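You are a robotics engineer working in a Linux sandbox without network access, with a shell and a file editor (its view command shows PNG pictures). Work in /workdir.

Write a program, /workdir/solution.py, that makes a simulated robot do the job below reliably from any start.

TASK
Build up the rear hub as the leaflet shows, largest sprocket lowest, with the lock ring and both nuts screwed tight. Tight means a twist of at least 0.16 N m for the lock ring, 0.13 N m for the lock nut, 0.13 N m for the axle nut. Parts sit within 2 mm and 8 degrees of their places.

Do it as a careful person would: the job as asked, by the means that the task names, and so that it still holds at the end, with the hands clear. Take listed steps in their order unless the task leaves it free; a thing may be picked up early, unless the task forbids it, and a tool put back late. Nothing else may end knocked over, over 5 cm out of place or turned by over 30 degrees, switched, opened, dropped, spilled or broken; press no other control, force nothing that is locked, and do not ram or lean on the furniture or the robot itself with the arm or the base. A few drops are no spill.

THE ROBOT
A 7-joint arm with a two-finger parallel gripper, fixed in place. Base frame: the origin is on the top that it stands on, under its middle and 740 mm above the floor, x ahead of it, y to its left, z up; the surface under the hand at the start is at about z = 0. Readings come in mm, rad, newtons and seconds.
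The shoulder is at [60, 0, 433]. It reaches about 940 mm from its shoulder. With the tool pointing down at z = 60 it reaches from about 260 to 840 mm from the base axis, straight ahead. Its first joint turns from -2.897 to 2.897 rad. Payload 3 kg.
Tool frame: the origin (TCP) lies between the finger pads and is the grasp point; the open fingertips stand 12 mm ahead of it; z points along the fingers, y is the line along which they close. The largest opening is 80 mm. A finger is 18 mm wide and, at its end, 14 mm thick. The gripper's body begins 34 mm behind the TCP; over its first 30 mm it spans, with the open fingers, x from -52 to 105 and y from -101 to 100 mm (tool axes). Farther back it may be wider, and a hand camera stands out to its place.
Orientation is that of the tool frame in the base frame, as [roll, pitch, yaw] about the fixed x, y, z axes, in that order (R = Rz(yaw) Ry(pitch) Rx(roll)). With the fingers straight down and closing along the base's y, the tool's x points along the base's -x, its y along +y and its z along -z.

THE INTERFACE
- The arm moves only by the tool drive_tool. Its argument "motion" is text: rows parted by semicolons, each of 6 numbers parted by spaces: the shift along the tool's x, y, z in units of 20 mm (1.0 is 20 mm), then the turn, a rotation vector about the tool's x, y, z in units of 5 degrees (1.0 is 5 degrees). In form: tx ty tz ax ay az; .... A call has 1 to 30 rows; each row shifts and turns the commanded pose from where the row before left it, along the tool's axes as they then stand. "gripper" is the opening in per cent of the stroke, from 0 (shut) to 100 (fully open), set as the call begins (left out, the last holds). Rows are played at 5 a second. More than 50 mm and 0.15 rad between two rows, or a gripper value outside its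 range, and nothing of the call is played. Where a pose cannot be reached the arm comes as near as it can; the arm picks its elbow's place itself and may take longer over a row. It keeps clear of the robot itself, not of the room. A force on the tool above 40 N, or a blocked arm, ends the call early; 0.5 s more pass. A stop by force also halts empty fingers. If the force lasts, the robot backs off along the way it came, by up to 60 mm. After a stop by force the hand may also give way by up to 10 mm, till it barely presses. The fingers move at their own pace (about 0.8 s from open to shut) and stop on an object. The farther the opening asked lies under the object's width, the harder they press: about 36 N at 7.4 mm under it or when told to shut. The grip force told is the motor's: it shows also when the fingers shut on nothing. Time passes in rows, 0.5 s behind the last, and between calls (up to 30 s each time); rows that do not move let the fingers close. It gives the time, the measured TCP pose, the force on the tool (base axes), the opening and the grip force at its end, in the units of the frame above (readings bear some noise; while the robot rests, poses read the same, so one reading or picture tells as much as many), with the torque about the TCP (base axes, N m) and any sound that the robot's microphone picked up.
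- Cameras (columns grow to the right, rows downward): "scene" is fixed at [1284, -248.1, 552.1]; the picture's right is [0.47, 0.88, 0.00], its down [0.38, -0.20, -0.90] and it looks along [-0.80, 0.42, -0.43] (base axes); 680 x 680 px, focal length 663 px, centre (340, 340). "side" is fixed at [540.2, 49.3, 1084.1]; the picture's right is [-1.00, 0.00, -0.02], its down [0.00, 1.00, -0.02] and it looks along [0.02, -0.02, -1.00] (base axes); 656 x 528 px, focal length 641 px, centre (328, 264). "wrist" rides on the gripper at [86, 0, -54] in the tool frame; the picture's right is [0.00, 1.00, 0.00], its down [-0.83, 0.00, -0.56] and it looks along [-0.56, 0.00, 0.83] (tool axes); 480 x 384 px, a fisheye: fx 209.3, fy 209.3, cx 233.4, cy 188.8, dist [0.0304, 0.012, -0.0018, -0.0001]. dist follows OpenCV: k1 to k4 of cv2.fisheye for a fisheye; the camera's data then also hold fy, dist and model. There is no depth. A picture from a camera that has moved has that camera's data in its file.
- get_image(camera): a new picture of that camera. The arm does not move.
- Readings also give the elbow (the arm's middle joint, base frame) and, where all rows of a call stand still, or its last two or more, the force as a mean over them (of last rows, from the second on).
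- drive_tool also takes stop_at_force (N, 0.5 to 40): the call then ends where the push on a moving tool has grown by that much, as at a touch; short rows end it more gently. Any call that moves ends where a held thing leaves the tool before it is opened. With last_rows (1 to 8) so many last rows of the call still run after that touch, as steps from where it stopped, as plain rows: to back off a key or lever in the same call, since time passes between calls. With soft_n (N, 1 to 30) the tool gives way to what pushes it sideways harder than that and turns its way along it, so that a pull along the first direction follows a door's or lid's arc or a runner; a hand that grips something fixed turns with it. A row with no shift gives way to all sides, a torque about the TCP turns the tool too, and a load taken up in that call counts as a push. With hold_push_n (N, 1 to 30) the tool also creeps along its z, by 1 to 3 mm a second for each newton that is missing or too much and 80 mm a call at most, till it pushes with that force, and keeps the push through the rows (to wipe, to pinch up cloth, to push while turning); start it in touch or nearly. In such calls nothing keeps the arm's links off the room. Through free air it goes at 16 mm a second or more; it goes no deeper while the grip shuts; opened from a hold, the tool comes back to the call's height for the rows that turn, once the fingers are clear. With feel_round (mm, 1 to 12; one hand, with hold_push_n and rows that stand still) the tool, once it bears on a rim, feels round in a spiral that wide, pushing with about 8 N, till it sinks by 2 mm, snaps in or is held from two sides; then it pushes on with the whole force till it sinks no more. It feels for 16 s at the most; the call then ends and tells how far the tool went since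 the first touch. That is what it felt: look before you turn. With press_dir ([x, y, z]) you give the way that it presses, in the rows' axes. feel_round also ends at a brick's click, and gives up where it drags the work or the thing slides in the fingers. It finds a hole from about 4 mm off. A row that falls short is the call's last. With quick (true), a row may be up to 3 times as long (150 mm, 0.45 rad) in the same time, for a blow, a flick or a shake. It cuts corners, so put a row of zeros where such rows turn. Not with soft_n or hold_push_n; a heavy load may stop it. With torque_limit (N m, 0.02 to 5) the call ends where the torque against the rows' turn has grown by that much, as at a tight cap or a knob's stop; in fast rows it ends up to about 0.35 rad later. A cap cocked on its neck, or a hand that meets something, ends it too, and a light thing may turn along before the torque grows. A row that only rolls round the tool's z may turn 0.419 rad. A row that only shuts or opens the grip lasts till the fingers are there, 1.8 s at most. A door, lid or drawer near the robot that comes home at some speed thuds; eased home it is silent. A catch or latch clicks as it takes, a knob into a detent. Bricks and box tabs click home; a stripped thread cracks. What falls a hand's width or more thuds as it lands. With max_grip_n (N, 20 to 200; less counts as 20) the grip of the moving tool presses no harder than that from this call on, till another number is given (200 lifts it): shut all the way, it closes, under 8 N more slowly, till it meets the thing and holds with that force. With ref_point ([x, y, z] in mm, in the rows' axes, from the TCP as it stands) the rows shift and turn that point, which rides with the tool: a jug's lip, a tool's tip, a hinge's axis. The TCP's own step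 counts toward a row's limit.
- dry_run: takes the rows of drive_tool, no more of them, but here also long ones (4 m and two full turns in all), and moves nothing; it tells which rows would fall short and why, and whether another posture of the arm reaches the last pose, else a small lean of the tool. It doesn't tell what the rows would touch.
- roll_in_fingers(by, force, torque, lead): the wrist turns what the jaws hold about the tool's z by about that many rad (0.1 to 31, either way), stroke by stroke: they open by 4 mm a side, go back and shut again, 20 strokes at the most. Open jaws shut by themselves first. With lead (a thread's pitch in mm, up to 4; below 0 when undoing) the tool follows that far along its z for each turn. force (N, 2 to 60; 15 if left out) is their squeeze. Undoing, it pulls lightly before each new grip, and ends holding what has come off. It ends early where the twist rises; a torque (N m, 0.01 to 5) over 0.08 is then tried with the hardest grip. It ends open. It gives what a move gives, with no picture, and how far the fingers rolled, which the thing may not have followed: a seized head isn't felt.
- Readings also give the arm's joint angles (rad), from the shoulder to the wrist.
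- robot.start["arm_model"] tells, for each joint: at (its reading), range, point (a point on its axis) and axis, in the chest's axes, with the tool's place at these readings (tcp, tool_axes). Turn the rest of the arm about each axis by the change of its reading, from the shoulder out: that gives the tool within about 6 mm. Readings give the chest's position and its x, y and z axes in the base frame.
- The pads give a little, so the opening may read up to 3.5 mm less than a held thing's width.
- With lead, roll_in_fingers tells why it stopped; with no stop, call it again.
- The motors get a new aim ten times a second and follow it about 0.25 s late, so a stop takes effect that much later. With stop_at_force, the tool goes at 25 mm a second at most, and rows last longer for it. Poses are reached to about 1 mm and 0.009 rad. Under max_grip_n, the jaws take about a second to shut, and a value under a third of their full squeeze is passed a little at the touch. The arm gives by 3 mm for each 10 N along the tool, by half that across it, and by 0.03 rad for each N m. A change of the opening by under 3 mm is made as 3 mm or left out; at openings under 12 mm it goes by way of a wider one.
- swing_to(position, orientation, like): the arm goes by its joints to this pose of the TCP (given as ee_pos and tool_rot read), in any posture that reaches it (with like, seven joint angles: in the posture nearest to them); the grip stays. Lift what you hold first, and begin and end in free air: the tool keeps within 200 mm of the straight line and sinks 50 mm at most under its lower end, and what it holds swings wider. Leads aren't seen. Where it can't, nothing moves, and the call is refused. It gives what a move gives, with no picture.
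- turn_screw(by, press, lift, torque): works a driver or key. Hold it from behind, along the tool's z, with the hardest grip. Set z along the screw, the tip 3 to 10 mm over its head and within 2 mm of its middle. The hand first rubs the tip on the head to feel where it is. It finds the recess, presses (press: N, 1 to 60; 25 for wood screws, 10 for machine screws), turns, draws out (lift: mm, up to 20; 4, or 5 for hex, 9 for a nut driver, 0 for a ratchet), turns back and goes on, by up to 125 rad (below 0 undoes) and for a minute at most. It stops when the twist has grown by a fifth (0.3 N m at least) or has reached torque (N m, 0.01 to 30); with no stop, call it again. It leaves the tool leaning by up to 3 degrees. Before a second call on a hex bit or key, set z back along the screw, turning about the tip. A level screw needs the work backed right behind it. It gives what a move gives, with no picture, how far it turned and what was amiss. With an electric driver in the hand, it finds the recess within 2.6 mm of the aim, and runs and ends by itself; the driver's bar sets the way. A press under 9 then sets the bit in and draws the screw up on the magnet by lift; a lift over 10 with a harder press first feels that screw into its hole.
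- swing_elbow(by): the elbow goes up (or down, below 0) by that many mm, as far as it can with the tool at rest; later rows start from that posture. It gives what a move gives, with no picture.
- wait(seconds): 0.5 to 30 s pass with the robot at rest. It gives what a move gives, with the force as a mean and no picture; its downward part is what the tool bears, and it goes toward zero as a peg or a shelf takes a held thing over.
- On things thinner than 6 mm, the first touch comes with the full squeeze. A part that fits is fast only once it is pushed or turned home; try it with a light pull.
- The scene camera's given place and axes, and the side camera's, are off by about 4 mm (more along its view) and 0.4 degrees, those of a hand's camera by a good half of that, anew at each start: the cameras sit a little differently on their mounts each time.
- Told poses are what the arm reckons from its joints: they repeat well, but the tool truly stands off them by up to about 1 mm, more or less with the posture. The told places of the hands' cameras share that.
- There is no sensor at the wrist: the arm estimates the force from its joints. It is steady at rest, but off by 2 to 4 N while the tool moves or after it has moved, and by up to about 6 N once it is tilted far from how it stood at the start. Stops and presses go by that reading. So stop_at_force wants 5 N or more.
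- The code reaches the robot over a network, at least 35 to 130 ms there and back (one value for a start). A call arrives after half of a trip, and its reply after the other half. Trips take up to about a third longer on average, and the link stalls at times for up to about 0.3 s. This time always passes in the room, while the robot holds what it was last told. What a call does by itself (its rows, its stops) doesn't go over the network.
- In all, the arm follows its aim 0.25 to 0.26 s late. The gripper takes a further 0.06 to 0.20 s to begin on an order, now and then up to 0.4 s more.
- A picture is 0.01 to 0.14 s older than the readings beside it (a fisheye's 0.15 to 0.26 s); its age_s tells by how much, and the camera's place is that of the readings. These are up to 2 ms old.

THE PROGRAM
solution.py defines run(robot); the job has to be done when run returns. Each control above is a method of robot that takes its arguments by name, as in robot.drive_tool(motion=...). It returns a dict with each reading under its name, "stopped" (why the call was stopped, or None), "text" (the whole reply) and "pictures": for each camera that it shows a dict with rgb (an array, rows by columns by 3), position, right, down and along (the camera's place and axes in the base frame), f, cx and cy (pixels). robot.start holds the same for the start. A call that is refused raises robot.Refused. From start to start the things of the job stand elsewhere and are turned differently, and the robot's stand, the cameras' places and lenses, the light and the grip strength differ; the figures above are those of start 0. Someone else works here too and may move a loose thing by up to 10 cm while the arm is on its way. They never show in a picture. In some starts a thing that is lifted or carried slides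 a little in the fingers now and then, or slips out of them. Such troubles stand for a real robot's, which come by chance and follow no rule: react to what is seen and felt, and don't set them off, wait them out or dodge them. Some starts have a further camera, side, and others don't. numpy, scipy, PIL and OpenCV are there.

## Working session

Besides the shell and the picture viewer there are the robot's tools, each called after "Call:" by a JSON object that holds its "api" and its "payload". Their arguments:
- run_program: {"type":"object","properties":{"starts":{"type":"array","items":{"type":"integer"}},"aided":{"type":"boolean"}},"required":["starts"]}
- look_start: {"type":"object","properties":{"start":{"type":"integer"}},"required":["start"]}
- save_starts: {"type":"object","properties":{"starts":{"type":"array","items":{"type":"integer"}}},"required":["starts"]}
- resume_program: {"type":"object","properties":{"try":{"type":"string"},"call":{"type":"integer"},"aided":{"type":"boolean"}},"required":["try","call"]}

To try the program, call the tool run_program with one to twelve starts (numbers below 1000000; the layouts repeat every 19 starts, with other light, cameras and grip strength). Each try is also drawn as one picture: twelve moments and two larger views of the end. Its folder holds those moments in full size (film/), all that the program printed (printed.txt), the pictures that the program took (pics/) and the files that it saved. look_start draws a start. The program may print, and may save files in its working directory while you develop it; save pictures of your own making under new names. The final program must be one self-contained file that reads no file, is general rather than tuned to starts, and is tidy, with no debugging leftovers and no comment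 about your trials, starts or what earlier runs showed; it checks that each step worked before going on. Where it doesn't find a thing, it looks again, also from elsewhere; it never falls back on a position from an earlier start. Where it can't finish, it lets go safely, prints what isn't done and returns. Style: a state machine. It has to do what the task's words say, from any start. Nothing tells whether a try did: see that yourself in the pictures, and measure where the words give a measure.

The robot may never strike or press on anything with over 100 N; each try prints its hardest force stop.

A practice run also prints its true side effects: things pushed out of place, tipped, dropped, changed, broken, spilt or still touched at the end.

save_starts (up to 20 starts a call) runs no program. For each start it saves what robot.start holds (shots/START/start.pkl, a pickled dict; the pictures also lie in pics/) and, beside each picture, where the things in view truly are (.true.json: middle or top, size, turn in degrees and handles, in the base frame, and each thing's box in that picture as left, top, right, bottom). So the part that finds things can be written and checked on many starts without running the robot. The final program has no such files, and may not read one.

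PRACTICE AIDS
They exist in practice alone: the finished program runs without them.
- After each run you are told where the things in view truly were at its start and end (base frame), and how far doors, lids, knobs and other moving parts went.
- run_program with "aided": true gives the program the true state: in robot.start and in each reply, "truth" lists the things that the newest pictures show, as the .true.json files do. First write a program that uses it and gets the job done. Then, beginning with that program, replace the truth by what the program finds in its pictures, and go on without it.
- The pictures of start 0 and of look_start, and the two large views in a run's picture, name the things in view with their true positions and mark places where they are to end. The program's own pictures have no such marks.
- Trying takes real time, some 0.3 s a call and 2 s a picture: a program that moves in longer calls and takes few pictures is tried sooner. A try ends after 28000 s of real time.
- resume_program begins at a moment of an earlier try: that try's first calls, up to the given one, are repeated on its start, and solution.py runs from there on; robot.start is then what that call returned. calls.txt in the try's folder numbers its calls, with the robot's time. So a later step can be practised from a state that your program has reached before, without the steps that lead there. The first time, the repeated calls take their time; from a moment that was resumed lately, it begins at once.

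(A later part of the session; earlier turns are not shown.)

```bash
cd /workdir; cat src/22_fit.py src/25_parts.py; cat src/50_grips.py
```

```text
# ---------------------------------------------------------------- shapes and their edges in pictures

class Solid:
    """A box (three half sizes) or a tube (radius, half height and bore)."""

    def __init__(self, T, half, bore=0.0):
        self.T, self.half, self.bore = T, np.array(half, float), bore
        self.back = inverse(T)

    def placed(self, T):
        return Solid(T @ self.T, self.half, self.bore)

    def distance(self, points):
        local = np.abs(points @ self.back[:3, :3].T.astype(points.dtype) + self.back[:3, 3].astype(points.dtype))
        if len(self.half) == 2:
            local = np.column_stack([np.hypot(local[:, 0], local[:, 1]), local[:, 2]])
        out = local - self.half.astype(points.dtype)
        outside = np.maximum(out, 0)
        return np.sqrt(np.einsum('ij,ij->i', outside, outside)) + np.minimum(out.max(1), 0)

    def hides(self, points, eye, margin=0.0):
        """Whether the solid, grown by the margin, lies between each point and the eye."""
        a = apply(self.back, points)
        d = apply(self.back, eye) - a + 1e-9
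        half = self.half + margin
        slabs = slice(2, 3) if len(half) == 2 else slice(0, 3)
        size = half[-1] if len(half) == 2 else half
        t = np.stack([(-size - a[:, slabs]) / d[:, slabs], (size - a[:, slabs]) / d[:, slabs]])
        low, high = np.maximum(t.min(0).max(1), 0), np.minimum(t.max(0).min(1), 1)
        if len(half) == 3:
            return low < high
        a, d = a[:, :2], d[:, :2]
        nearest = np.clip(-(a * d).sum(1) / (d * d).sum(1), low, high)
        radius = [np.linalg.norm(a + d * s[:, None], axis=1) for s in (nearest, low, high)]
        return (low < high) & (radius[0] < half[0]) & (np.maximum(radius[1], radius[2]) > self.bore - margin)


def tube(radius, low, high, bore=0.0):
    return Solid(pose((0, 0, (low + high) / 2)), (radius, (high - low) / 2), bore)


def box(low, high):
    return Solid(pose(np.add(low, high) / 2), np.subtract(high, low) / 2)


def hidden(points, eye, solids, margin=0.0):
    out = np.zeros(len(points), bool)
    for solid in solids:
        out |= solid.hides(points, eye, margin)
    return out


class Shape:
    """The sharp edges and round walls of a thing, and the solids that fill it."""
    SPACING = 0.7

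    def __init__(self, *solids):
        self.solids = list(solids)
        self.sharp = np.zeros((0, 4, 3))
        self.walls = []

    def _add(self, points, along, face, other_face):
        self.sharp = np.concatenate([self.sharp, np.stack(np.broadcast_arrays(points, along, face, other_face), 1)])

    def lathe(self, *profile):
        """A turned surface: (radius, height) points, with the material to the left of the way."""
        profile = np.array(profile, float)
        normals = unit(np.diff(profile, axis=0) @ [[0, -1], [1, 0]])
        for (r, z), before, after in zip(profile[1:], normals, normals[1:]):
            out = circle(1, 0, int(2 * np.pi * r / self.SPACING))
            self._add(out * r + EZ * z, np.cross(EZ, out), out * before[0] + EZ * before[1], out * after[0] + EZ * after[1])
        self.walls += [(a, b, n) for a, b, n in zip(profile, profile[1:], normals) if n[0] > 0.5]
        return self

    def prism(self, outline, low, high, corners=False):
        """Upright walls on an outline, which runs anticlockwise round the material."""
        start = np.c_[np.asarray(outline, float)[:, :2], np.zeros(len(outline))]
        step = np.roll(start, -1, 0) - start
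        length = np.linalg.norm(step, axis=1)
        ends = np.cumsum(length)
        s = np.arange(self.SPACING / 2, ends[-1], self.SPACING)
        i = np.searchsorted(ends, s)
        along = unit(step)
        out = np.cross(along, EZ)
        points = start[i] + along[i] * (s - ends[i] + length[i])[:, None]
        self._add(points + EZ * high, along[i], out[i], EZ)
        self._add(points + EZ * low, along[i], out[i], -EZ)
        if corners:
            heights = np.arange(low + self.SPACING, high, self.SPACING)[:, None] * EZ
            for corner, face, other_face in zip(start, out, np.roll(out, 1, 0)):
                self._add(corner + heights, EZ, face, other_face)
        return self

    def holes(self, count, ring, radius, low, high, first=0.0):
        for centre in circle(ring, 0, count) @ turn(EZ, first).T:
            self.prism(centre + circle(radius, 0, 24)[::-1], low, high)
        return self

    def edges(self, eye):
        """Points and directions of the edges that face the eye, and which of them are outlines."""
        points, along = self.sharp[:, 0], self.sharp[:, 1]
        facing = (np.einsum('nfk,nk->nf', self.sharp[:, 2:], eye - points) > 0).sum(1)
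        parts = [(points[facing > 0], along[facing > 0], facing[facing > 0] == 1)]
        far, bearing = np.hypot(*eye[:2]) + 1e-9, np.degrees(np.arctan2(eye[1], eye[0]))
        for a, b, n in self.walls:
            cosine = (n[0] * a[0] - n[1] * (eye[2] - a[1])) / (n[0] * far)
            share = np.arange(self.SPACING, np.linalg.norm(b - a), self.SPACING)[:, None] / np.linalg.norm(b - a)
            for side in (-1, 1) if abs(cosine) < 1 else ():
                out = heading(bearing + side * np.degrees(np.arccos(cosine)))
                p, q = out * a[0] + EZ * a[1], out * b[0] + EZ * b[1]
                parts.append((p + share * (q - p), np.tile(unit(q - p), (len(share), 1)), np.ones(len(share), bool)))
        points, along, outline = (np.concatenate(column) for column in zip(*parts))
        seen = ~hidden(points, eye, self.solids, -0.4)
        return points[seen], along[seen], outline[seen]


def picture_hand(picture):
    """The solids of the hand that a wrist picture shows."""
    solids = [box((-24, -104, -80), (24, 104, -33))]
    for side in (-1, 1):
        for x, y0, y1, z0, z1 in ((9.5, 0, 15, -6, 12.5), (11, 3, 21, -14, -4), (11, 8, 28, -34, -12)):
            y = sorted((side * (picture.opening / 2 + y0), side * (picture.opening / 2 + y1)))
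            solids.append(box((-x, y[0], z0), (x, y[1], z1)))
    return [solid.placed(picture.tool) for solid in solids]


class Sight:
    """A shape in a picture; place(x) is its pose for the parameters x."""

    def __init__(self, picture, shape, place, blockers=()):
        self.picture, self.shape, self.place = picture, shape, place
        self.blockers = list(blockers) + picture_hand(picture)

    def samples(self, x, most):
        """Visible edge points (shape frame), their pixels and the edges' normals there."""
        T, picture = self.place(x), self.picture
        points, along, outline = self.shape.edges(apply(np.linalg.inv(T), picture.eye))
        world = apply(T, points)
        pixels = picture.project(world)
        along = picture.project(apply(T, points + along * Shape.SPACING)) - pixels
        length = np.linalg.norm(along, axis=1) * picture.holds(pixels)
        pitch = max(1.5, length.sum() / most)
        keep = np.flatnonzero(np.diff(np.cumsum(length) // pitch, prepend=0) > 0)
        keep = keep[~hidden(world[keep], picture.eye, self.blockers, 0.8)]
        return points[keep], pixels[keep], unit(along[keep]) @ [[0, 1], [-1, 0]], outline[keep]

    def measure(self, x, spread, reach, most):
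        """How each edge point moves with the parameters, and the edges found across it."""
        points, pixels, normals, outline = self.samples(x, most)
        moves = [self.picture.project(apply(self.place(x + 0.01 * step), points)) - pixels for step in np.diag(spread)]
        slope = np.einsum('pnk,nk->np', moves, normals) / 0.01
        offsets, strength = self.picture.edges_across(pixels, normals, reach)
        return slope, offsets, strength, np.where(outline, 1.0, 0.6)


class Fit:
    """The parameters at which the sights' edges lie best on the pictures' edges.

    x are the parameters, error their uncertainty, score the share of the edges that was found and
    support the number of edge points that was found."""

    def __init__(self, sights, spread, x=None, search=1500, rounds=3, most=700):
        self.sights, self.spread, self.most = sights, np.array(spread, float), most
        self.prior = np.zeros(len(spread)) if x is None else np.array(x, float)
        self.x = self.prior.copy()
        self.score, self.support, self.error = 0.0, 0.0, self.spread
        if search:
            self._search(search)
        for width in (1.3, 0.9, 0.7, 0.7)[-rounds - 1:]:
            found = self._measure(4)
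            if len(found[0]) < 8:
                return
            self.x = self.x + self._climb(found, np.zeros(len(spread)), [width] * 4) * self.spread
        slope, offsets, strength, weight = self._measure(3)
        near = (strength * np.exp(-0.5 * (offsets / 0.7) ** 2)).max(1) * weight
        self.support, self.score = near.sum(), near.sum() / max(weight.sum(), 8)
        self.error = self.spread * np.sqrt(np.diag(np.linalg.inv(self._normal_matrix(slope, near))))

    def _measure(self, reach):
        found = [sight.measure(self.x, self.spread, reach, self.most) for sight in self.sights]
        return [np.concatenate(column) for column in zip(*found)]

    def _normal_matrix(self, slope, weight):
        return slope.T @ (slope * weight[:, None]) + np.eye(len(self.x))

    def _climb(self, found, step, widths):
        slope, offsets, strength, weight = found
        rows = np.arange(len(slope))
        for width in widths:
            near = strength * np.exp(-0.5 * ((offsets - (slope @ step)[:, None]) / width) ** 2)
            best = near.argmax(1)
            w = near[rows, best] * weight
            pull = slope.T @ (w * offsets[rows, best]) - (self.x - self.prior) / self.spread
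            step = np.linalg.solve(self._normal_matrix(slope, w), pull)
        return step

    def _search(self, count):
        slope = self._measure(2)[0]
        if len(slope) < 8:
            return
        swing = np.percentile(np.linalg.norm(slope, axis=1), 80)
        found = self._measure(int(np.clip(2.5 * swing + 2, 4, 24)))
        slope, offsets, strength, weight = (column[::1 + len(slope) // 300] for column in found)

        def merit(steps, width):
            misses = (offsets - (steps @ slope.T)[..., None]).astype(np.float32) / width
            return (strength * np.maximum(1 - misses * misses / 4, 0)).max(2) @ weight / weight.sum() - 0.004 * (steps ** 2).sum(1)

        steps = RNG.normal(0, 1, (count, len(self.x))) * RNG.uniform(0, 1, (count, 1)) ** 0.3
        width = float(np.clip(swing / 4, 0.9, 1.8))
        steps = steps[np.argsort(-merit(steps, width))[:12]]
        steps = np.array([self._climb(found, step, np.linspace(width, 0.8, 6)) for step in steps])
        self.x = self.x + steps[np.argmax(merit(steps, 0.7))] * self.spread


# ---------------------------------------------------------------- the kit

BOARD_TOP, RIM, COLLAR, TIP = 8.8, 160.4, 168.5, 210.2
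SPLINE, THREAD_PITCH, TABLE_EDGE = 40.0, 1.0, -230
STANDING = turn(EX, 90) @ turn(EZ, 5)
SMALL_SPOTS, SPACER_SPOTS = {'gold': 20, 'black': 14, 'grey': 9}, {'red': 20}


def rectangle(x, y):
    return [(-x, -y), (x, -y), (x, y), (-x, y)]


def repeated(count, angles, radii):
    """An outline made of the same few polar points, count times round."""
    around = (np.arange(count)[:, None] * 360.0 / count + angles).ravel()
    return heading(around) * np.tile(radii, count)[:, None]


def ring_shape(bore, *outside):
    """A turned ring: its bore and the (radius, height) points of its outside, from the bottom up."""
    low, high = outside[0][1], outside[-1][1]
    solids = [tube(min(a[0], b[0]), a[1], b[1], bore) for a, b in zip(outside, outside[1:]) if b[1] > a[1]]
    middle = (bore, (low + high) / 2)
    return Shape(*solids).lathe(middle, (bore, low), *outside, (bore, high), middle)


def nut_shape(height):
    shape = Shape(tube(8.5, -height / 2, height / 2, 5.2))
    return shape.prism(circle(9.85, 0, 6), -height / 2, height / 2, True).prism(circle(5.3)[::-1], -height / 2, height / 2)


def sprocket_shape(teeth):
    pitch = 6.35 / np.sin(np.pi / teeth)
    phase = np.array([-0.4, -0.3, -0.2, -0.12, -0.04, 0.04, 0.12, 0.2, 0.3, 0.4, 0.5])
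    rise = np.interp(np.abs(phase), [0.04, 0.12, 0.2, 0.3, 0.4, 0.5], [2.0, 0.9, -0.9, -2.8, -3.7, -3.9])
    shape = Shape().prism(repeated(teeth, phase * 360 / teeth, pitch + rise), -0.9, 0.9)
    shape.prism(repeated(9, [9, 9, 20, 31, 31, 40], [16.4, 17.6, 17.6, 17.6, 16.4, 16.4])[::-1], -0.9, 0.9)
    if teeth > 18:
        shape.holes(9, pitch - 13.9, 4.8, -0.9, 0.9, 20)
    elif teeth == 18:
        shape.holes(9, 25.1, 2.7, -0.9, 0.9, 20)
    return shape, pitch + 1.6


def hub_shape():
    shape = Shape(box((-55, -42, 9), (55, 42, 36)), box((-25.5, -15, 36), (25.5, 15, 52)), tube(13, 52, 120),
                  tube(28.5, 68.5, 71), tube(28.5, 119, 121), tube(22, 121, 126.5), tube(16.2, 126, RIM, 15.1),
                  tube(15.1, 126, 152), tube(8.4, 152, COLLAR), tube(4.7, COLLAR, TIP))
    shape.prism(rectangle(54.6, 41.5), 9.5, 35.7, True).prism(rectangle(25.5, 15), 37, 52, True)
    shape.lathe((0, 70.4), (28.4, 70.4), (28.4, 70.6), (0, 70.6)).holes(18, 25, 1.1, 70.9, 71)
    shape.lathe((0, 120.3), (28.4, 120.3), (28.4, 120.5), (0, 120.5)).holes(18, 25, 1.1, 120.7, 120.8)
    shape.lathe((16.1, RIM - 1), (16.1, RIM), (15.1, RIM), (15.1, 155)).lathe((17.1, 130), (17.1, 158))
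    shape.lathe((8.4, 153), (8.4, COLLAR), (0, COLLAR)).lathe((4.6, COLLAR + 1), (4.6, TIP - 2))
    return shape.lathe((4.0, TIP - 1), (4.0, TIP - 0.3), (0, TIP - 0.3))


class Part:
    """One part of the kit: its seat is the height of its origin on the finished hub."""

    def __init__(self, name, kind, shape, radius, seat, home=None, below=0.9, above=None, **facts):
        self.name, self.kind, self.shape, self.radius, self.seat, self.home = name, kind, shape, radius, seat, home
        self.below, self.above = below, below if above is None else above
        self.solids = shape.solids or [tube(radius, -self.below, self.above, 16.4)]
        self.teeth, self.look, self.twist, self.reach, self.soft = map(facts.get, ('teeth', 'look', 'twist', 'reach', 'soft'))
        self.disc, self.small = kind in ('plate', 'cog'), kind in ('ring', 'nut')
        self.spins = np.arange(-3, 4) * 180 / self.teeth if self.teeth else (-10, 0, 10) if self.disc else (0,)
        self.pose, self.phase, self.tight = None, 0.0, False
        self.trust, self.shade = 0.0, 0.0


def kit():
    """The parts in the leaflet's order; home is the pose of a part's holder on the board."""
    guard = Shape().prism(circle(62, 0, 120), -1, 1).prism(circle(17.6, 0, 60)[::-1], -1, 1).holes(12, 44, 5.4, -1, 1)
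    parts = [Part('spoke guard', 'plate', guard, 62, 128.0, pose((-175, 95, 71), STANDING), 1.0)]
    slots = ((28, -205, 45), (24, -140, -2), (21, -225, -42), (18, -130, -78), (16, -225, -110), (14, -130, -145), (12, -215, -160))
    for i, (teeth, x, y) in enumerate(slots):
        shape, radius = sprocket_shape(teeth)
        parts.append(Part('%d tooth sprocket' % teeth, 'plate' if radius > 39 else 'cog', shape, radius, 129.9 + 4.95 * i,
                          pose((x, y, 9 + radius), STANDING), teeth=teeth))
        if i < 6:
            parts.append(Part('spacer %d' % (i + 1), 'spacer', ring_shape(17.7, (20.4, -1.5), (20.4, 1.5)), 20.5,
                              132.4 + 4.95 * i, pose((110 + 75 * (i % 3), 78 - 75 * (i // 3), 26.5)), 1.5, look='red'))
    lock_ring = ring_shape(11.6, (14.7, -8.5), (14.7, -3.1), (19.8, -3.1), (19.8, 3.1))
    seal = ring_shape(5.3, (13.9, -2.4), (13.9, 2.4), (9.9, 5.3))
    return parts + [
        Part('lock ring', 'ring', lock_ring, 19.8, 164.2, None, 8.5, 3.1, look='gold', twist=0.16, reach=1.5),
        Part('dust seal', 'ring', seal, 13.9, 170.9, None, 2.4, 5.3, look='black', reach=0.5, soft=True),
        Part('axle sleeve', 'ring', ring_shape(5.5, (8.35, -5.5), (8.35, 5.5)), 8.35, 182.0, None, 5.5, look='grey', reach=2.5),
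        Part('lock nut', 'nut', nut_shape(8), 8.5, 191.4, None, 4.0, look='grey', twist=0.13, reach=2.0),
        Part('washer', 'ring', ring_shape(5.4, (10.9, -1), (10.9, 1)), 10.9, 196.5, pose((185, -140, 19.5)), 1.0, look='grey', reach=3.0),
        Part('axle nut', 'nut', nut_shape(8), 8.5, 201.5, None, 4.0, look='grey', twist=0.13, reach=2.0)]


def leaflet_shape():
    return Shape().prism(np.add(rectangle(211, 149), (0, 154)), -0.1, 0.1)


def leaflet_pose(x):
    """The leaflet leans behind the board; x are its shifts, its turn and its lean from the middle of their ranges."""
    return pose((243 + x[0], 160 + x[1], 0), turn(EZ, 2 + x[2]) @ turn(EX, 59.5 + x[3]))


def ground(points):
    """The height of the board or the table under points of the board's frame."""
    return BOARD_TOP * (np.abs(points[..., :2] - (0, -30)) < (300, 150)).all(-1)


def holders(parts):
    """The posts and slotted blocks on the board, in its frame."""
    solids = []
    for part in parts:
        if part.home is not None:
            foot = pose(part.home[:3, 3] * (1, 1, 0))
            if part.kind == 'spacer':
                solids += [box((-8, -19, 0), (8, 19, 25)).placed(foot), tube(17, 20, 27).placed(foot)]
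            elif part.kind == 'ring':
                solids.append(tube(7, 0, 18.5).placed(foot))
            else:
                half = max(26, 0.62 * part.radius)
                solids += [box((-half, y, 0), (half, y + 5.5, 25)).placed(foot) for y in (-7, 1.5)]
    return solids


# ---------------------------------------------------------------- grips, as poses of the tool in a part's frame

def face_grip(part, around, flip):
    """The pads pinch a plate's two faces near its rim."""
    out, depth = heading(around), np.clip(part.radius - 30, 14, 18)
    return pose(out * (part.radius - depth + 12), np.column_stack([np.cross(out, flip * EZ), flip * EZ, -out]))


def rim_grip(around, lean, reach):
    """The pads close across a diameter; the hand leans from the axis towards `around`, camera uppermost,
    and the fingertips reach this far under the part's origin."""
    out, s, c = heading(around), np.sin(np.radians(lean)), np.cos(np.radians(lean))
    R = axes(-c * EZ - s * out, s * EZ - c * out)
    slant = max(abs(s), 1e-6)
    wide, long = min(18, reach / slant), min(17, reach / c)
    x = (wide + (reach - long * c) / slant) / 2 - 9
    z = 12 - (long + (reach - wide * slant) / c) / 2
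    return pose(-R @ (x * np.sign(s), 0, z), R)


def edge_grip(part, towards, side, lean, reach):
    """One pad stands in a thin part's bore and the other on its rim."""
    return pose(heading(towards) * (part.radius + 15.3) / 2) @ rim_grip(towards + side, lean, reach)


def diameter_grip(part, towards, side, lean, reach):
    return rim_grip(towards + side, lean, reach)


def valleys(part):
    """The directions in which a pad lies firmly on a thin part's rim."""
    return (np.arange(part.teeth or 24) + 0.5) * 360 / (part.teeth or 24)


def bearing(v):
    return float(np.degrees(np.arctan2(v[1], v[0])))


def load_balls(part, held):
    """Balls in the tool frame that fill a held part."""
    size = max(part.below, part.above) + 3
    points = np.vstack([circle(r, 0, int(r) + 4) for r in np.arange(part.radius - 2, 4, -14)])
    return np.c_[apply(held, points), np.full(len(points), size)]


def upright_grips(part):
    """The fingers point down a small part's axis, on a nut's flats."""
    return [pose((0, 0, 12 - part.reach), turn(EZ, yaw) @ DOWN) for yaw in range(0, 360, 60 if part.kind == 'nut' else 15)]


def slanted_grips(part):
    """Grips across a small part as it lies, with the hand leaning this way and that."""
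    R = part.pose[:3, :3]
    arounds = np.arange(0, 360, 10 if part.kind == 'nut' else 20)
    if abs(R[2, 2]) < 0.995:
        level = bearing(R[2, :2]) + np.array([90, 270])
        arounds = np.r_[level, arounds[np.abs(heading(arounds) @ R[2]) < 0.15]]
    grips = []
    for y, lean, aside in itertools.product(heading(arounds), range(-48, 49, 8), (0, -3.5, 3.5, -7, 7)):
        z = turn(y, lean) @ unit(np.cross(y, np.cross(y, R[2])))
        frame = np.column_stack([np.cross(y, z), y, z])
        grips.append(pose(frame @ (aside, 0, -12), frame))
    return grips


def off_flats(part, grip):
    """How far a nut is gripped from across its flats (0) towards across its corners (1)."""
    return abs(bearing(grip[:3, 1]) % 60 - 30) / 30 if part.kind == 'nut' else 0.0


def pad_overlap(part, grip):
    """How many millimetres of a small part's side lie between the pads."""
    half = min(part.below, part.above)
    x, _, z = apply(inverse(grip), np.linspace(-half, half, 21)[:, None] * EZ).T
    return 2 * half * np.mean((np.abs(x) < 7.5) & (z < 11) & (z > -4))


def standing_pose(part, grip, balls):
    """(cost, tool pose) that sets a gripped part on its base, over the origin of a flat top."""
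    out = []
    flips = [np.eye(3)] + [turn(grip[:3, 1], 180)] * (part.below == part.above)
    for flip, tip in itertools.product(flips, (0, -10, 10, -20, 20, -30, 30)):
        P = pose(R=turn(grip[:3, 1], tip) @ flip)
        hand = (apply(P @ grip, balls[:, :3])[:, 2] - balls[:, 3]).min()
        low = apply(P, part.shape.sharp[::3, 0])[:, 2].min()
        height = max(0.3 - low, 1.0 - hand)
        out.append(((height + low) / 3 + abs(tip) / 25, shifted(P @ grip, height * EZ)))
    return min(out, key=lambda option: option[0])
```

```bash
cd /workdir; cp -r src dev/src_ctx8; cat dev/t31.py | head -60; python dev/flow.py 029; grep -h "overview\|MOVED" runs/02[0-9]_*/log.txt | awk '{print $3,$4}' | sort | uniq -c | sort -k3 -n | head -50
```

```text
exec(open('/workdir/dev/t14.py').read().split("if __name__")[0])
import re
def at_state(r,call):
    s=pickle.load(open(f'/workdir/runs/{r}/state_{call:04d}.pkl','rb'))
    class R: start=cam.start(int(r.split('start')[1])%19)
    j=Job(R); by={p.name:p for p in j.parts}; a=j.arm
    j.__dict__.update({k:s[k] for k in ('leaflet','width','setbacks','last','misfits') if k in s}); j.set_board(s['board']); j.hub=s['hub']; j.held=s['held']; j.part=by.get(s['part']); j.stack=[by[n] for n in s['stack']]
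    for n,(T,ph) in s['parts'].items(): by[n].pose=T; by[n].phase=ph
    a.mount=s['mount']; a.aim=a.T=s['aim']; a.load=s['load']; a.level=s['level']; a.q=s.get('q',a.q); j.furnish(); return j
def pics_before(r,call,k=2):
    out=[]
    for l in open(f'/workdir/runs/{r}/log.txt'):
        m=re.search(r' c(\d+) +pic (\d+) wrist',l)
        if m and int(m.group(1))<=call: out.append(int(m.group(2)))
    return [snap(r,n) for n in out[-k:]]
if __name__=='__main__':
    ims=[]
    for r,c in (('018_start38',380),('018_start44',172),('018_start53',138),('018_start50',138)):
        j=at_state(r,c); P=j.part.pose
        if P is None: continue
        print(r,j.part.name,P[:3,3],apply(inverse(j.board),P[:3,3]),'axis',P[:3,2],'dist',np.linalg.norm(P[:3,3]-j.arm.kin.shoulder),j.arm.kin.shoulder)
        ims+=[zoom(p,P[:3,3],60,2.5,None,.6) for p in pics_before(r,c)]
    show(ims,4)
# 029_start100
  18 tooth : tc [c242 SLIP] sd (0.37 z47 t90) tc tr
  lock nut: tu TS UP [c617 the arm was stopped: stopped] on sc
# 029_start101
# 029_start102
  16 tooth : tc [c302 SLIP] sd (0.49 z43 t90) tc tr
  lock ring: s scan s tu [c514 SLIP] s tu on sc
  lock nut: tu TS UP [c761 the arm was stopped: stopped] on sc
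# 029_start103
  21 tooth : pp tp [c216 does not go on] SLOT sd (0.42 z54 t90) pp tp
  14 tooth : tc tr [c437 is not in the hand] tr [c444 is not in the hand] SLOT [c448 is not in the hand] tr [c455 is not in the hand] tr [c462 is not in the hand] SLOT [c466 is not in the hand] tr [c473 is not in the hand] tr [c480 is not in the hand] SLOT [c484 is not in the hand] tr [c491 is not in the hand] tr [c498 is not in the hand] CRASH
# 029_start104
# 029_start105
  21 tooth : pp [c178 SLIP] sd (0.39 z53 t90) pp tp
# 029_start106
# 029_start107
  spoke gua: pp tp [c27 SLIP] sd (0.88 z10 t0) TF touch UP sd (0.87 z29 t0) TF  SLOT sd (0.65 z71 t90) pp tp
  spacer 1: ts [c176 no free way for the arm] TF  tr
# 029_start108
# 029_start109
# 029_start110
  spoke gua: pp tp [c46 SLIP] sd (0.16 z32 t16) sd (0.34 z72 t85) sd (0.23 z72 t43) sd (0.11 z70 t65) sd (0.13 z0 t2) sd (0.20 z75 t84) sd (0.12 z20 t24) sd (0.10 z-1 t16) sd (0.10 z8 t36) sd [c133 is nowhere to be seen] sd [c138 is nowhere to be seen] sd [c143 is nowhere to be seen] sd [c148 is nowhere to be seen] sd [c153 is nowhere to be seen] sd [c158 is nowhere to be seen] sd [c163 is nowhere to be seen] sd [c168 is nowhere to be seen] sd [c173 is nowhere to be seen] sd [c178 is nowhere to be seen]
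# 029_start111
      1 overview 0.07
      5 overview 0.08
      3 overview 0.09
      1 overview 0.14
      1 overview 0.22
      1 MOVED 0.28
      1 overview 0.28
      1 overview 0.29
      3 overview 0.30
      1 overview 0.32
      1 overview 0.34
      1 MOVED 0.37
      1 overview 0.37
      1 overview 0.38
      2 overview 0.40
      1 MOVED 0.42
      3 overview 0.43
      1 overview 0.44
      1 overview 0.45
      2 overview 0.46
      3 overview 0.47
      2 overview 0.48
      1 overview 0.49
      1 overview 0.50
      1 overview 0.52
      1 MOVED 0.55
      1 overview 0.55
      1 overview 0.56
      2 overview 0.60
      1 overview 0.69
```

```bash
cd /workdir; for s in 100 102; do echo "#### $s"; grep -n -B22 -A12 "TROUBLE the arm was stopped: stopped" runs/029_start$s/log.txt | cut -c1-230 | head -60; done
```

```text
#### 100
187- 334.4 c223 fit spacer 3 0.81 x[ 0.01  0.07 -0.21 -0.98  0.03  0.  ] err[0.07 0.07 0.24 1.34 1.24 0.1 ] score 0.81 sup 274 of 1 []  #46
188- 334.4 c223 held 0.81 [ 0.01  0.07 -0.21] [-0.98  0.03  0.  ] 
189- 334.4 c223 hub x[ 0.13 -0.15  0.66  0.  ] err[0.06 0.06 0.23 0.5 ] score 0.30 sup 175  #47
190- 334.4 c223 hub x[ 0.14 -0.15  0.66 -0.01] err[0.06 0.06 0.23 4.  ] score 0.30 sup 175  #48
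191- 337.8 c224 settle [ 0.24 -0.02 -0.04] 0.19 
192- 340.3 c225    -> False [ -0.46  -0.01 149.56] low 149.90 [0.6, 1.0, 1.5] 
193- 343.0 c227 == check_seat spacer 3 real 486 cpu 65 
194- 343.0 c228   pic 47 wrist TRUE-guess [-0.13  0.11 -0.96] z 142 yaw 129 (guess 134.2) tilt 0 db [0.29 0.18 0.12] 
195- 343.0 c228 hub x[-0.11  0.03  0.45  0.09] err[0.11 0.21 0.29 0.47] score 0.50 sup 109  #49
196- 343.0 c228 seat x[ 0.04  0.16 -0.49  0.11  0.03  0.  ] err[0.14 0.21 0.65 0.93 0.9  1.5 ] score 0.80 sup 80 [0.8  0.79 0.76 0.73 0.29 0.28 0.27 0.16]  #50
197- 343.0 c228 == count_in spacer 3 real 492 cpu 66 
198- 343.0 c228 == next_part spacer 3 real 492 cpu 66 
199- 343.0 c228 == fetch 18 tooth sprocket real 492 cpu 66 
200- 343.0 c228 == take_cog 18 tooth sprocket real 492 cpu 66 
201- 355.2 c236   pic 48 wrist TRUE-guess [ 0.19 -0.96 -0.21] z 47 yaw 135 (guess 135.2) tilt 90 db [ 0.25 -0.04 -0.62] 
202- 355.2 c236 fit 18 tooth sprocket 0.50 x[-0.55 -0.15  0.12  0.22 -0.18 -0.17] err[0.06 0.12 0.2  0.34 0.31 0.15] score 0.50 sup 265 of 1 []  #51
203- 357.5 c237 settle [-0.25 -0.36  0.21] 0.32 
204- 359.3 c238 settle [ 0.25 -0.26 -0.49] 0.52 
205- 361.1 c239 settle [0.15 0.34 0.21] 0.32 
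206- 362.8 c240 settle [ 0.65  0.24 -0.19] 0.28 
207- 364.2 c241 gripped 75.40 22.70 [-0.39 -0.26  3.58] 
208- 364.2 c242     drive_tool stopped in row 4: the held thing left the tool; the commanded pose is now the measured one []  
209: 365.7 c242 TROUBLE the arm was stopped: stopped in row 4: the held thing left the tool; the commanded pose is now the measured one 
210- 365.7 c242 == recover 18 tooth sprocket real 510 cpu 68 
211- 372.1 c247   pic 49 wrist TRUE-guess [148.82 -37.79 -98.2 ] z 47 yaw 135 (guess 134.3) tilt 90 db [ 0.3   0.41 -0.38] 
212- 372.1 c247 overview 0.50 [ 0.32 -0.61  0.  ] 
213- 372.1 c247 == locate 18 tooth sprocket real 518 cpu 69 
214- 372.1 c247 == search_disc 18 tooth sprocket real 518 cpu 69 
215- 375.2 c249   pic 50 wrist TRUE-guess [148.82 -37.79 -98.2 ] z 47 yaw 135 (guess 134.3) tilt 90 db [-0.07 -0.1   0.4 ] 
216- 377.6 c251   pic 51 wrist TRUE-guess [148.82 -37.79 -98.2 ] z 47 yaw 135 (guess 134.3) tilt 90 db [ 0.09  0.55 -0.18] 
217- 379.4 c253   pic 52 wrist TRUE-guess [148.82 -37.79 -98.2 ] z 47 yaw 135 (guess 134.3) tilt 90 db [ 0.4   0.86 -0.29] 
218- 379.4 c253 fit 18 tooth sprocket 0.41 x[ 0.23 -4.67 -3.02  4.15  1.9  -1.64] err[0.16 0.14 0.07 0.17 0.15 0.3 ] score 0.41 sup 300 of 21 [0.41 0.4  0.4  0.39]  #52
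219- 379.4 c253 fit 18 tooth sprocket 0.37 x[-0.    0.04  0.05  0.06  0.06 -0.07] err[0.13 0.11 0.06 0.15 0.13 0.23] score 0.37 sup 417 of 7 [0.35 0.34 0.28 0.27]  #53
220- 379.4 c253 disc at 0.37 [-131.59  -76.47   47.1 ] tilt 89.97 
221- 379.4 c253 == fetch 18 tooth sprocket real 601 cpu 88 
--
582-1145.6 c593 settle [0.41 0.45 0.73] 0.24 
583-1147.3 c594 settle [-0.09  0.05 -0.27] 0.49 
584-1152.9 c595 pushed False [ -0.47   0.11 181.53] entry 215.70 seat 182.00 [0.9, -2.4, 2.0] 16.20 
585-1154.0 c596 == check_on_axle axle sleeve real 2531 cpu 333 
586-1156.6 c599   pic 123 wrist TRUE-guess [-0.31 -0.29  0.35] z 182 yaw 127 (guess -104.9) tilt 0 db [0.08 0.53 0.03] 
587-1156.6 c599 hub x[-0.37 -0.72  0.22 -0.13] err[0.21 0.14 0.26 0.3 ] score 0.60 sup 64  #172
588-1156.6 c599 on axle (np.float64(0.5120683680432588), np.float64(181.34770195309557)) [0.51 0.45 0.15 0.14 0.14 0.13 0.1  0.06 0.07 0.1  0.09 0.15 0.16 0.15] 
589-1156.6 c599 == count_in axle sleeve real 2534 cpu 335 
590-1156.6 c599 == next_part axle sleeve real 2534 cpu 335 
591-1156.6 c599 == fetch lock nut real 2534 cpu 335 
592-1156.6 c599 == take_upright lock nut real 2534 cpu 335 
593-1156.6 c599 == take_slanted lock nut real 2534 cpu 335 
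594-1194.2 c606   pic 124 wrist  db [-0.06  0.57  0.13] 
595-1196.0 c608   pic 125 wrist  db [0.11 0.22 0.23] 
596-1196.0 c608 fit lock nut 0.65 x[ 0.2  -0.19 -0.89  0.   -0.    0.6 ] err[0.1  0.09 0.14 0.01 0.01 1.43] score 0.65 sup 134 of 1 []  #173
597-1199.2 c610 settle [0.5  0.16 0.05] 0.12 
598-1200.9 c611 settle [-0.4  -0.14  0.05] 0.15 
599-1202.7 c612 settle [-0.1  -0.34  0.35] 0.40 
600-1204.4 c613 settle [ 0.1   0.16 -0.05] 0.15 
601-1206.0 c614 gripped 16.60 23.30 [ 3.66 -0.05  9.46] 
602-1207.4 c615 == stand_up lock nut real 2654 cpu 404 
603-1209.3 c617     drive_tool stopped in row 3: the force on the tool changed by as much as was asked; the commanded pose now lies on the row's line, as far along as the tool got []  
604:1212.5 c617 TROUBLE the arm was stopped: stopped in row 3: the force on the tool changed by as much as was asked; the commanded pose now lies on the row's line, as far along as the tool got 
605-1212.5 c617 == recover lock nut real 2670 cpu 405 
#### 102
247- 439.6 c284 fit spacer 4 0.80 x[-0.03 -0.04  0.45 -0.65  0.04 -0.  ] err[0.06 0.05 0.29 1.13 0.97 0.1 ] score 0.80 sup 235 of 1 []  #64
248- 439.6 c284 held 0.80 [-0.03 -0.04  0.45] [-0.65  0.04 -0.  ] 
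249- 439.6 c284 hub x[-0.02 -0.17  0.63  0.  ] err[0.06 0.07 0.22 0.5 ] score 0.33 sup 193  #65
250- 439.6 c284 hub x[-0.02 -0.16  0.63 -0.02] err[0.06 0.07 0.22 4.  ] score 0.33 sup 193  #66
251- 443.1 c285 settle [-0.08  0.03  0.16] 0.15 
252- 445.1 c286    -> False [ -0.16   0.39 154.16] low 154.90 [1.2, -0.5, -0.6] 
253- 447.6 c288 == check_seat spacer 4 real 656 cpu 90 
254- 447.6 c289   pic 57 wrist TRUE-guess [-0.28 -0.68 -0.88] z 147 yaw 134 (guess 133.4) tilt 0 db [ 0.07 -0.08 -0.04] 
255- 447.6 c289 hub x[-0.26  0.49  0.31  0.  ] err[0.09 0.18 0.32 0.5 ] score 0.49 sup 105  #67
256- 447.6 c289 seat x[ 0.01 -0.01 -1.24 -0.02 -0.03 -0.  ] err[0.12 0.18 0.68 0.95 0.93 1.5 ] score 0.74 sup 76 [0.74 0.72 0.61 0.58 0.27 0.26]  #68
257- 447.6 c289 == count_in spacer 4 real 660 cpu 91 
258- 447.6 c289 == next_part spacer 4 real 660 cpu 91 
259- 447.6 c289 == fetch 16 tooth sprocket real 660 cpu 91 
260- 447.6 c289 == take_cog 16 tooth sprocket real 660 cpu 91 
261- 457.9 c296   pic 58 wrist TRUE-guess [ 0.93  0.61 -0.13] z 43 yaw 135 (guess 134.7) tilt 90 db [-0.06 -0.09  0.3 ] 
262- 457.9 c296 fit 16 tooth sprocket 0.55 x[ 0.09 -0.48  1.58  0.23  0.05 -0.2 ] err[0.06 0.16 0.22 0.36 0.31 0.18] score 0.55 sup 248 of 1 []  #69
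263- 460.1 c297 settle [-0.4   0.19 -0.1 ] 0.09 
264- 461.9 c298 settle [-0.4  -0.41 -0.  ] 0.09 
265- 463.6 c299 settle [0.7  0.19 0.2 ] 0.09 
266- 465.4 c300 settle [-0.5   0.39  0.1 ] 0.09 
267- 467.0 c301 gripped 67.00 32.10 [0.04 0.5  3.21] 
268- 467.0 c302     drive_tool stopped in row 4: the held thing left the tool; the commanded pose is now the measured one []  
269: 468.8 c302 TROUBLE the arm was stopped: stopped in row 4: the held thing left the tool; the commanded pose is now the measured one 
270- 468.8 c302 == recover 16 tooth sprocket real 680 cpu 92 
271- 475.6 c307   pic 59 wrist TRUE-guess [ 235.89  -80.15 -107.01] z 43 yaw 135 (guess 133.4) tilt 90 db [ 0.17  0.05 -0.14] 
272- 475.6 c307 overview 0.52 [ 0.19  0.36 -0.  ] 
273- 475.6 c307 == locate 16 tooth sprocket real 691 cpu 93 
274- 475.6 c307 == search_disc 16 tooth sprocket real 691 cpu 93 
275- 478.6 c309   pic 60 wrist TRUE-guess [ 235.89  -80.15 -107.01] z 43 yaw 135 (guess 133.4) tilt 90 db [-0.02  0.25  0.06] 
276- 481.3 c311   pic 61 wrist TRUE-guess [ 235.89  -80.15 -107.01] z 43 yaw 135 (guess 133.4) tilt 90 db [0.24 0.11 0.2 ] 
277- 483.4 c313   pic 62 wrist TRUE-guess [ 235.89  -80.15 -107.01] z 43 yaw 135 (guess 133.4) tilt 90 db [ 0.21  0.47 -0.28] 
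278- 483.4 c313 fit 16 tooth sprocket 0.50 x[ 1.54 -0.5   1.21  0.19 -0.14  1.34] err[0.14 0.13 0.06 0.17 0.16 0.29] score 0.50 sup 342 of 21 [0.5  0.49 0.49 0.49]  #70
279- 483.4 c313 fit 16 tooth sprocket 0.49 x[ 0.15  0.15 -0.01 -0.01 -0.01  0.02] err[0.12 0.11 0.06 0.16 0.15 0.26] score 0.49 sup 395 of 7 [0.48 0.48 0.48 0.47]  #71
280- 483.4 c313 disc at 0.49 [-223.36 -111.2    42.62] tilt 90.17 
281- 483.4 c313 == fetch 16 tooth sprocket real 768 cpu 112 
--
486- 870.7 c495 == search lock ring real 1815 cpu 286 
487- 907.2 c502   pic 103 wrist  db [-0.24 -0.12  0.03] 
488- 909.3 c504   pic 104 wrist  db [-0.18  0.04  0.14] 
489- 909.3 c504 lock ring flat 0.07 x[ 1.97 -1.28 -0.66 -0.    0.   -0.  ] err[0.22 0.15 0.2  0.01 0.01 0.01] score 0.11 sup 47 [ 243.7  -189.5    16.34]  #146
490- 909.3 c504    other 0.22 x[ 0.26 -0.32 -0.    0.07 -0.05  0.  ] err[0.17 0.18 0.06 0.24 0.34 0.01] score 0.29 sup 122 [ 247.09 -190.94   24.07] tilt 59.89  #147
491- 909.3 c504 dust seal flat 0.07 x[-3.8   2.37 -0.75 -0.    0.   -0.  ] err[0.19 0.16 0.22 0.01 0.01 0.01] score 0.12 sup 39 [ 249.56 -187.71   10.15]  #148
492- 909.3 c504    other 0.31 x[-0.   -0.   -0.    0.05 -0.1   0.  ] err[0.15 0.16 0.08 0.58 0.75 0.01] score 0.31 sup 93 [ 245.21 -188.74   15.93] tilt 59.41  #149
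493- 909.3 c504 axle sleeve flat 0.10 x[-1.33  2.28 -0.96  0.   -0.   -0.  ] err[0.17 0.19 0.23 0.01 0.01 0.01] score 0.18 sup 38 [ 246.77 -188.57   13.04]  #150
494- 909.3 c504    other 0.46 x[-0.07  0.12 -0.03  0.54  0.51 -0.  ] err[0.19 0.16 0.11 1.1  0.9  0.01] score 0.46 sup 73 [ 244.22 -187.91    7.25] tilt 102.43  #151
495- 909.3 c504 axle nut flat 0.12 x[-1.19 -0.79 -0.09 -0.    0.   -3.19] err[0.17 0.15 0.21 0.01 0.01 1.98] score 0.19 sup 42 [ 245.31 -187.75   12.41]  #152
496- 909.3 c504    other 0.61 x[-0.21 -0.12 -0.06  0.21  0.29 -9.81] err[0.15 0.1  0.11 0.98 0.9  1.09] score 0.61 sup 114 [ 245.11 -188.44    8.04] tilt 90.99  #153
497- 909.3 c504 FOUND axle nut 0.61 
498- 909.3 c504 shade 1.71 
499- 909.3 c504 == search lock ring real 1938 cpu 315 
500- 909.3 c504 == fetch lock ring real 1938 cpu 315 
501- 909.3 c504 == take_upright lock ring real 1938 cpu 315 
502- 941.9 c508   pic 105 wrist  db [-0.05  0.07 -0.03] 
503- 943.4 c510   pic 106 wrist  db [-0.08 -0.06  0.03] 
504- 943.4 c510 fit lock ring 0.77 x[-0.13 -0.35 -0.31 -0.    0.    0.  ] err[0.06 0.11 0.15 0.01 0.01 0.01] score 0.77 sup 313 of 1 []  #154
505- 946.6 c512 settle [ 0.17 -0.02  1.03] 0.23 
506- 948.2 c513 gripped 39.40 32.10 [-0.25 -0.2  11.43] 
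507- 948.2 c514     drive_tool stopped in row 4: the held thing left the tool; the commanded pose is now the measured one []  
508: 949.6 c514 TROUBLE the arm was stopped: stopped in row 4: the held thing left the tool; the commanded pose is now the measured one 
509- 949.6 c514 == recover lock ring real 1967 cpu 317 
```

```bash
cd /workdir; sed -n 605,650p runs/029_start100/log.txt | cut -c1-230; echo; grep -n -B16 -A14 "c761 TROUBLE" runs/029_start102/log.txt | cut -c1-230; ls runs/029_start100 | head -20; sed -n 610,622p runs/029_start100/calls.txt | cut -c1-400
```

```text
1212.5 c617 == recover lock nut real 2670 cpu 405 
1215.8 c620   pic 126 wrist  db [ 0.44  0.48 -0.14] 
1215.8 c620 overview 0.60 [-0.71 -0.97  0.  ] 
1215.8 c620 == carry lock nut real 2690 cpu 406 
1215.8 c620 == onto_axle lock nut real 2690 cpu 406 
1217.9 c622   pic 127 wrist  db [-0.14  0.21  0.06] 
1221.1 c624   pic 128 wrist  db [ 0.14  0.14 -0.11] 
1221.1 c624 hub x[ 0.17  0.16  0.03 -0.5 ] err[0.11 0.15 0.29 0.29] score 0.55 sup 76  #174
1221.1 c624 held x[-0.16 -0.06 -1.09  0.28  0.67 -6.95 -0.01] err[0.28 0.18 0.23 0.84 0.96 1.94 0.01] score 0.53 sup 52 [ 3.5  -0.06  8.37]  #175
1221.1 c624 wide x[-0.32 -0.05 -0.99  0.28  0.76 -6.89 -0.01] err[1.05 0.18 0.79 0.84 1.09 1.97 0.02] score 0.52 sup 52 [ 3.34 -0.05  8.47]  #176
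1221.1 c624 == slide_on lock nut real 2698 cpu 407 
1223.8 c625 settle [2.53 3.19 2.91] 2.04 
1225.6 c626 settle [0.03 0.49 0.31] 0.34 
1227.3 c627 settle [-0.27 -0.11  0.61] 0.41 
1229.1 c628 settle [ 0.33 -0.21 -0.09] 0.34 
1229.1 c629     drive_tool stopped in row 14: the force on the tool changed by as much as was asked; the commanded pose now lies on the row's line, as far along as the tool got []  
1232.5 c629 pushed True [  0.54  -0.16 197.81] entry 214.20 seat 191.40 [0.4, -0.8, 0.8] 16.60 
1233.8 c630 == screw_down lock nut real 2718 cpu 407 
1235.5 c631 settle [ 1.92  3.95 -0.54] 1.95 
1237.4 c632 settle [ 0.32  0.05 -0.24] 0.25 
1237.4 c633     roll_in_fingers  [] t: 1295.5 
1295.5 c633 rolled 14.99  height 197.81 tcp [  0.09   0.17 204.87] 
1297.2 c634 settle [0.42 0.35 0.54] 0.13 
1299.0 c635 settle [0.12 0.15 0.04] 0.13 
1299.0 c636     roll_in_fingers  [] t: 1348.4 
1348.4 c636 rolled 14.99  height 195.42 tcp [  0.16   0.52 202.37] 
1350.1 c637 settle [-0.18 -0.45  0.73] 0.19 
1350.1 c638     roll_in_fingers the twist at the wrist rose to the torque asked for [] t: 1392.0 
1392.0 c638 rolled 7.77 the twist at the wrist rose to the torque asked for height 193.04 tcp [  0.45   0.1  202.17] 
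1393.8 c639 settle [-0.58 -0.05  0.07] 0.19 
1395.6 c640 settle [ 0.22  0.05 -0.43] 0.37 
1395.6 c641     roll_in_fingers the twist at the wrist rose to the torque asked for [] t: 1407.5 
1407.5 c641 rolled 0.04 the twist at the wrist rose to the torque asked for height 191.80 tcp [ -0.61   0.16 200.87] 
1407.5 c641 == check_on_axle lock nut real 3193 cpu 407 
1409.8 c644   pic 129 wrist  db [ 0.24  0.46 -0.13] 
1409.8 c644 hub x[0.12 0.43 0.4  0.34] err[0.22 0.18 0.27 0.3 ] score 0.54 sup 56  #177
1409.8 c644 on axle (np.float64(0.5664179479444336), np.float64(191.00280059732455)) [0.57 0.56 0.55 0.5  0.5  0.24 0.25 0.24 0.24 0.26 0.22 0.23 0.2  0.19 0.19 0.21 0.15 0.19 0.15 0.13 0.13 0.16 0.19 0.17 0.17 0.17 0.18 0.16 0.18
1409.8 c644 == count_in lock nut real 3199 cpu 410 
1409.8 c644 == next_part lock nut real 3199 cpu 410 
1409.8 c644 == fetch washer real 3199 cpu 410 
1409.8 c644 == take_upright washer real 3199 cpu 410 
1427.4 c652   pic 130 wrist  db [-0.08  0.45  0.11] 
1429.2 c654   pic 131 wrist  db [ 0.12  0.55 -0.2 ] 
1429.2 c654 fit washer 0.72 x[-0.89 -0.38 -1.15 -0.    0.    0.  ] err[0.09 0.09 0.13 0.01 0.01 0.01] score 0.72 sup 157 of 1 []  #178
1432.3 c656 settle [-0.02  0.26 -0.09] 0.08 
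1433.9 c657 gripped 21.80 22.80 [-0.12  0.23  8.91] 

714-1540.1 c744 == check_on_axle axle sleeve real 3028 cpu 511 
715-1542.7 c747   pic 158 wrist TRUE-guess [ 0.01 -0.17  0.13] z 182 yaw -103 (guess -75.7) tilt 0 db [ 0.07 -0.05 -0.03] 
716-1542.7 c747 hub x[ 0.02 -0.06  0.25  0.1 ] err[0.24 0.28 0.3  0.42] score 0.62 sup 45  #212
717-1542.7 c747 on axle (np.float64(0.6254743772986228), np.float64(182.49555601294657)) [0.61 0.63 0.16 0.32 0.28 0.28 0.26 0.1  0.07 0.13 0.14 0.14 0.14 0.16] 
718-1542.7 c747 == count_in axle sleeve real 3031 cpu 512 
719-1542.7 c747 == next_part axle sleeve real 3031 cpu 512 
720-1542.7 c747 == fetch lock nut real 3031 cpu 512 
721-1542.7 c747 == take_upright lock nut real 3031 cpu 512 
722-1542.7 c747 == take_slanted lock nut real 3031 cpu 512 
723-1565.7 c754   pic 159 wrist  db [-0.03  0.3  -0.11] 
724-1567.6 c756   pic 160 wrist  db [-0.07  0.39  0.15] 
725-1567.6 c756 fit lock nut 0.58 x[-0.03  0.   -0.11  1.27 -0.94 -0.27] err[0.11 0.1  0.14 0.95 1.17 1.42] score 0.58 sup 127 of 1 []  #213
726-1570.8 c758 settle [-0.05 -0.2   0.13] 0.08 
727-1572.2 c759 gripped 18.80 32.00 [-0.17  0.1   9.91] 
728-1573.6 c760 == stand_up lock nut real 3058 cpu 526 
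729-1573.6 c761     drive_tool stopped in row 5: the force on the tool changed by as much as was asked; the commanded pose now lies on the row's line, as far along as the tool got []  
730:1581.1 c761 TROUBLE the arm was stopped: stopped in row 5: the force on the tool changed by as much as was asked; the commanded pose now lies on the row's line, as far along as the tool got 
731-1581.1 c761 == recover lock nut real 3073 cpu 527 
732-1584.4 c764   pic 161 wrist  db [ 0.19  0.08 -0.14] 
733-1584.4 c764 overview 0.69 [-0.83  0.23  0.  ] 
734-1584.4 c764 == carry lock nut real 3089 cpu 528 
735-1584.4 c764 == onto_axle lock nut real 3089 cpu 528 
736-1587.2 c766   pic 162 wrist  db [-0.21 -0.12  0.24] 
737-1590.5 c768   pic 163 wrist  db [-0.11 -0.15 -0.01] 
738-1590.5 c768 hub x[ 0.01 -0.33  0.28  0.24] err[0.12 0.16 0.28 0.31] score 0.55 sup 76  #214
739-1590.5 c768 held x[-0.05  0.02 -0.24 -0.03 -0.36  1.36 -0.02] err[0.28 0.13 0.23 0.87 0.94 1.66 0.01] score 0.56 sup 65 [-0.22  0.02  9.67]  #215
740-1590.5 c768 wide x[-0.26  0.02 -0.09 -0.03 -0.43  1.34 -0.01] err[1.05 0.13 0.8  0.87 1.06 1.66 0.01] score 0.56 sup 65 [-0.43  0.02  9.82]  #216
741-1590.5 c768 == slide_on lock nut real 3096 cpu 529 
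742-1593.1 c769 settle [2.65 8.52 5.75] 2.18 
743-1594.9 c770 settle [ 0.25  0.02 -0.35] 0.47 
744-1596.7 c771 settle [0.35 0.02 0.55] 0.30 
calls.txt
film
film.png
fit_0001.pkl
fit_0002.pkl
fit_0003.pkl
fit_0004.pkl
fit_0005.pkl
fit_0006.pkl
fit_0007.pkl
fit_0008.pkl
fit_0009.pkl
fit_0010.pkl
fit_0011.pkl
fit_0012.pkl
fit_0013.pkl
fit_0014.pkl
fit_0015.pkl
fit_0016.pkl
fit_0017.pkl
610 1199.2 s drive_tool
611 1200.9 s drive_tool
612 1202.7 s drive_tool
613 1204.4 s drive_tool
614 1206.0 s drive_tool
615 1207.4 s drive_tool
616 1209.3 s drive_tool
617 1212.5 s drive_tool
618 1213.5 s drive_tool
619 1215.8 s drive_tool
620 1215.9 s get_image
621 1217.9 s drive_tool
622 1218.0 s get_image
```

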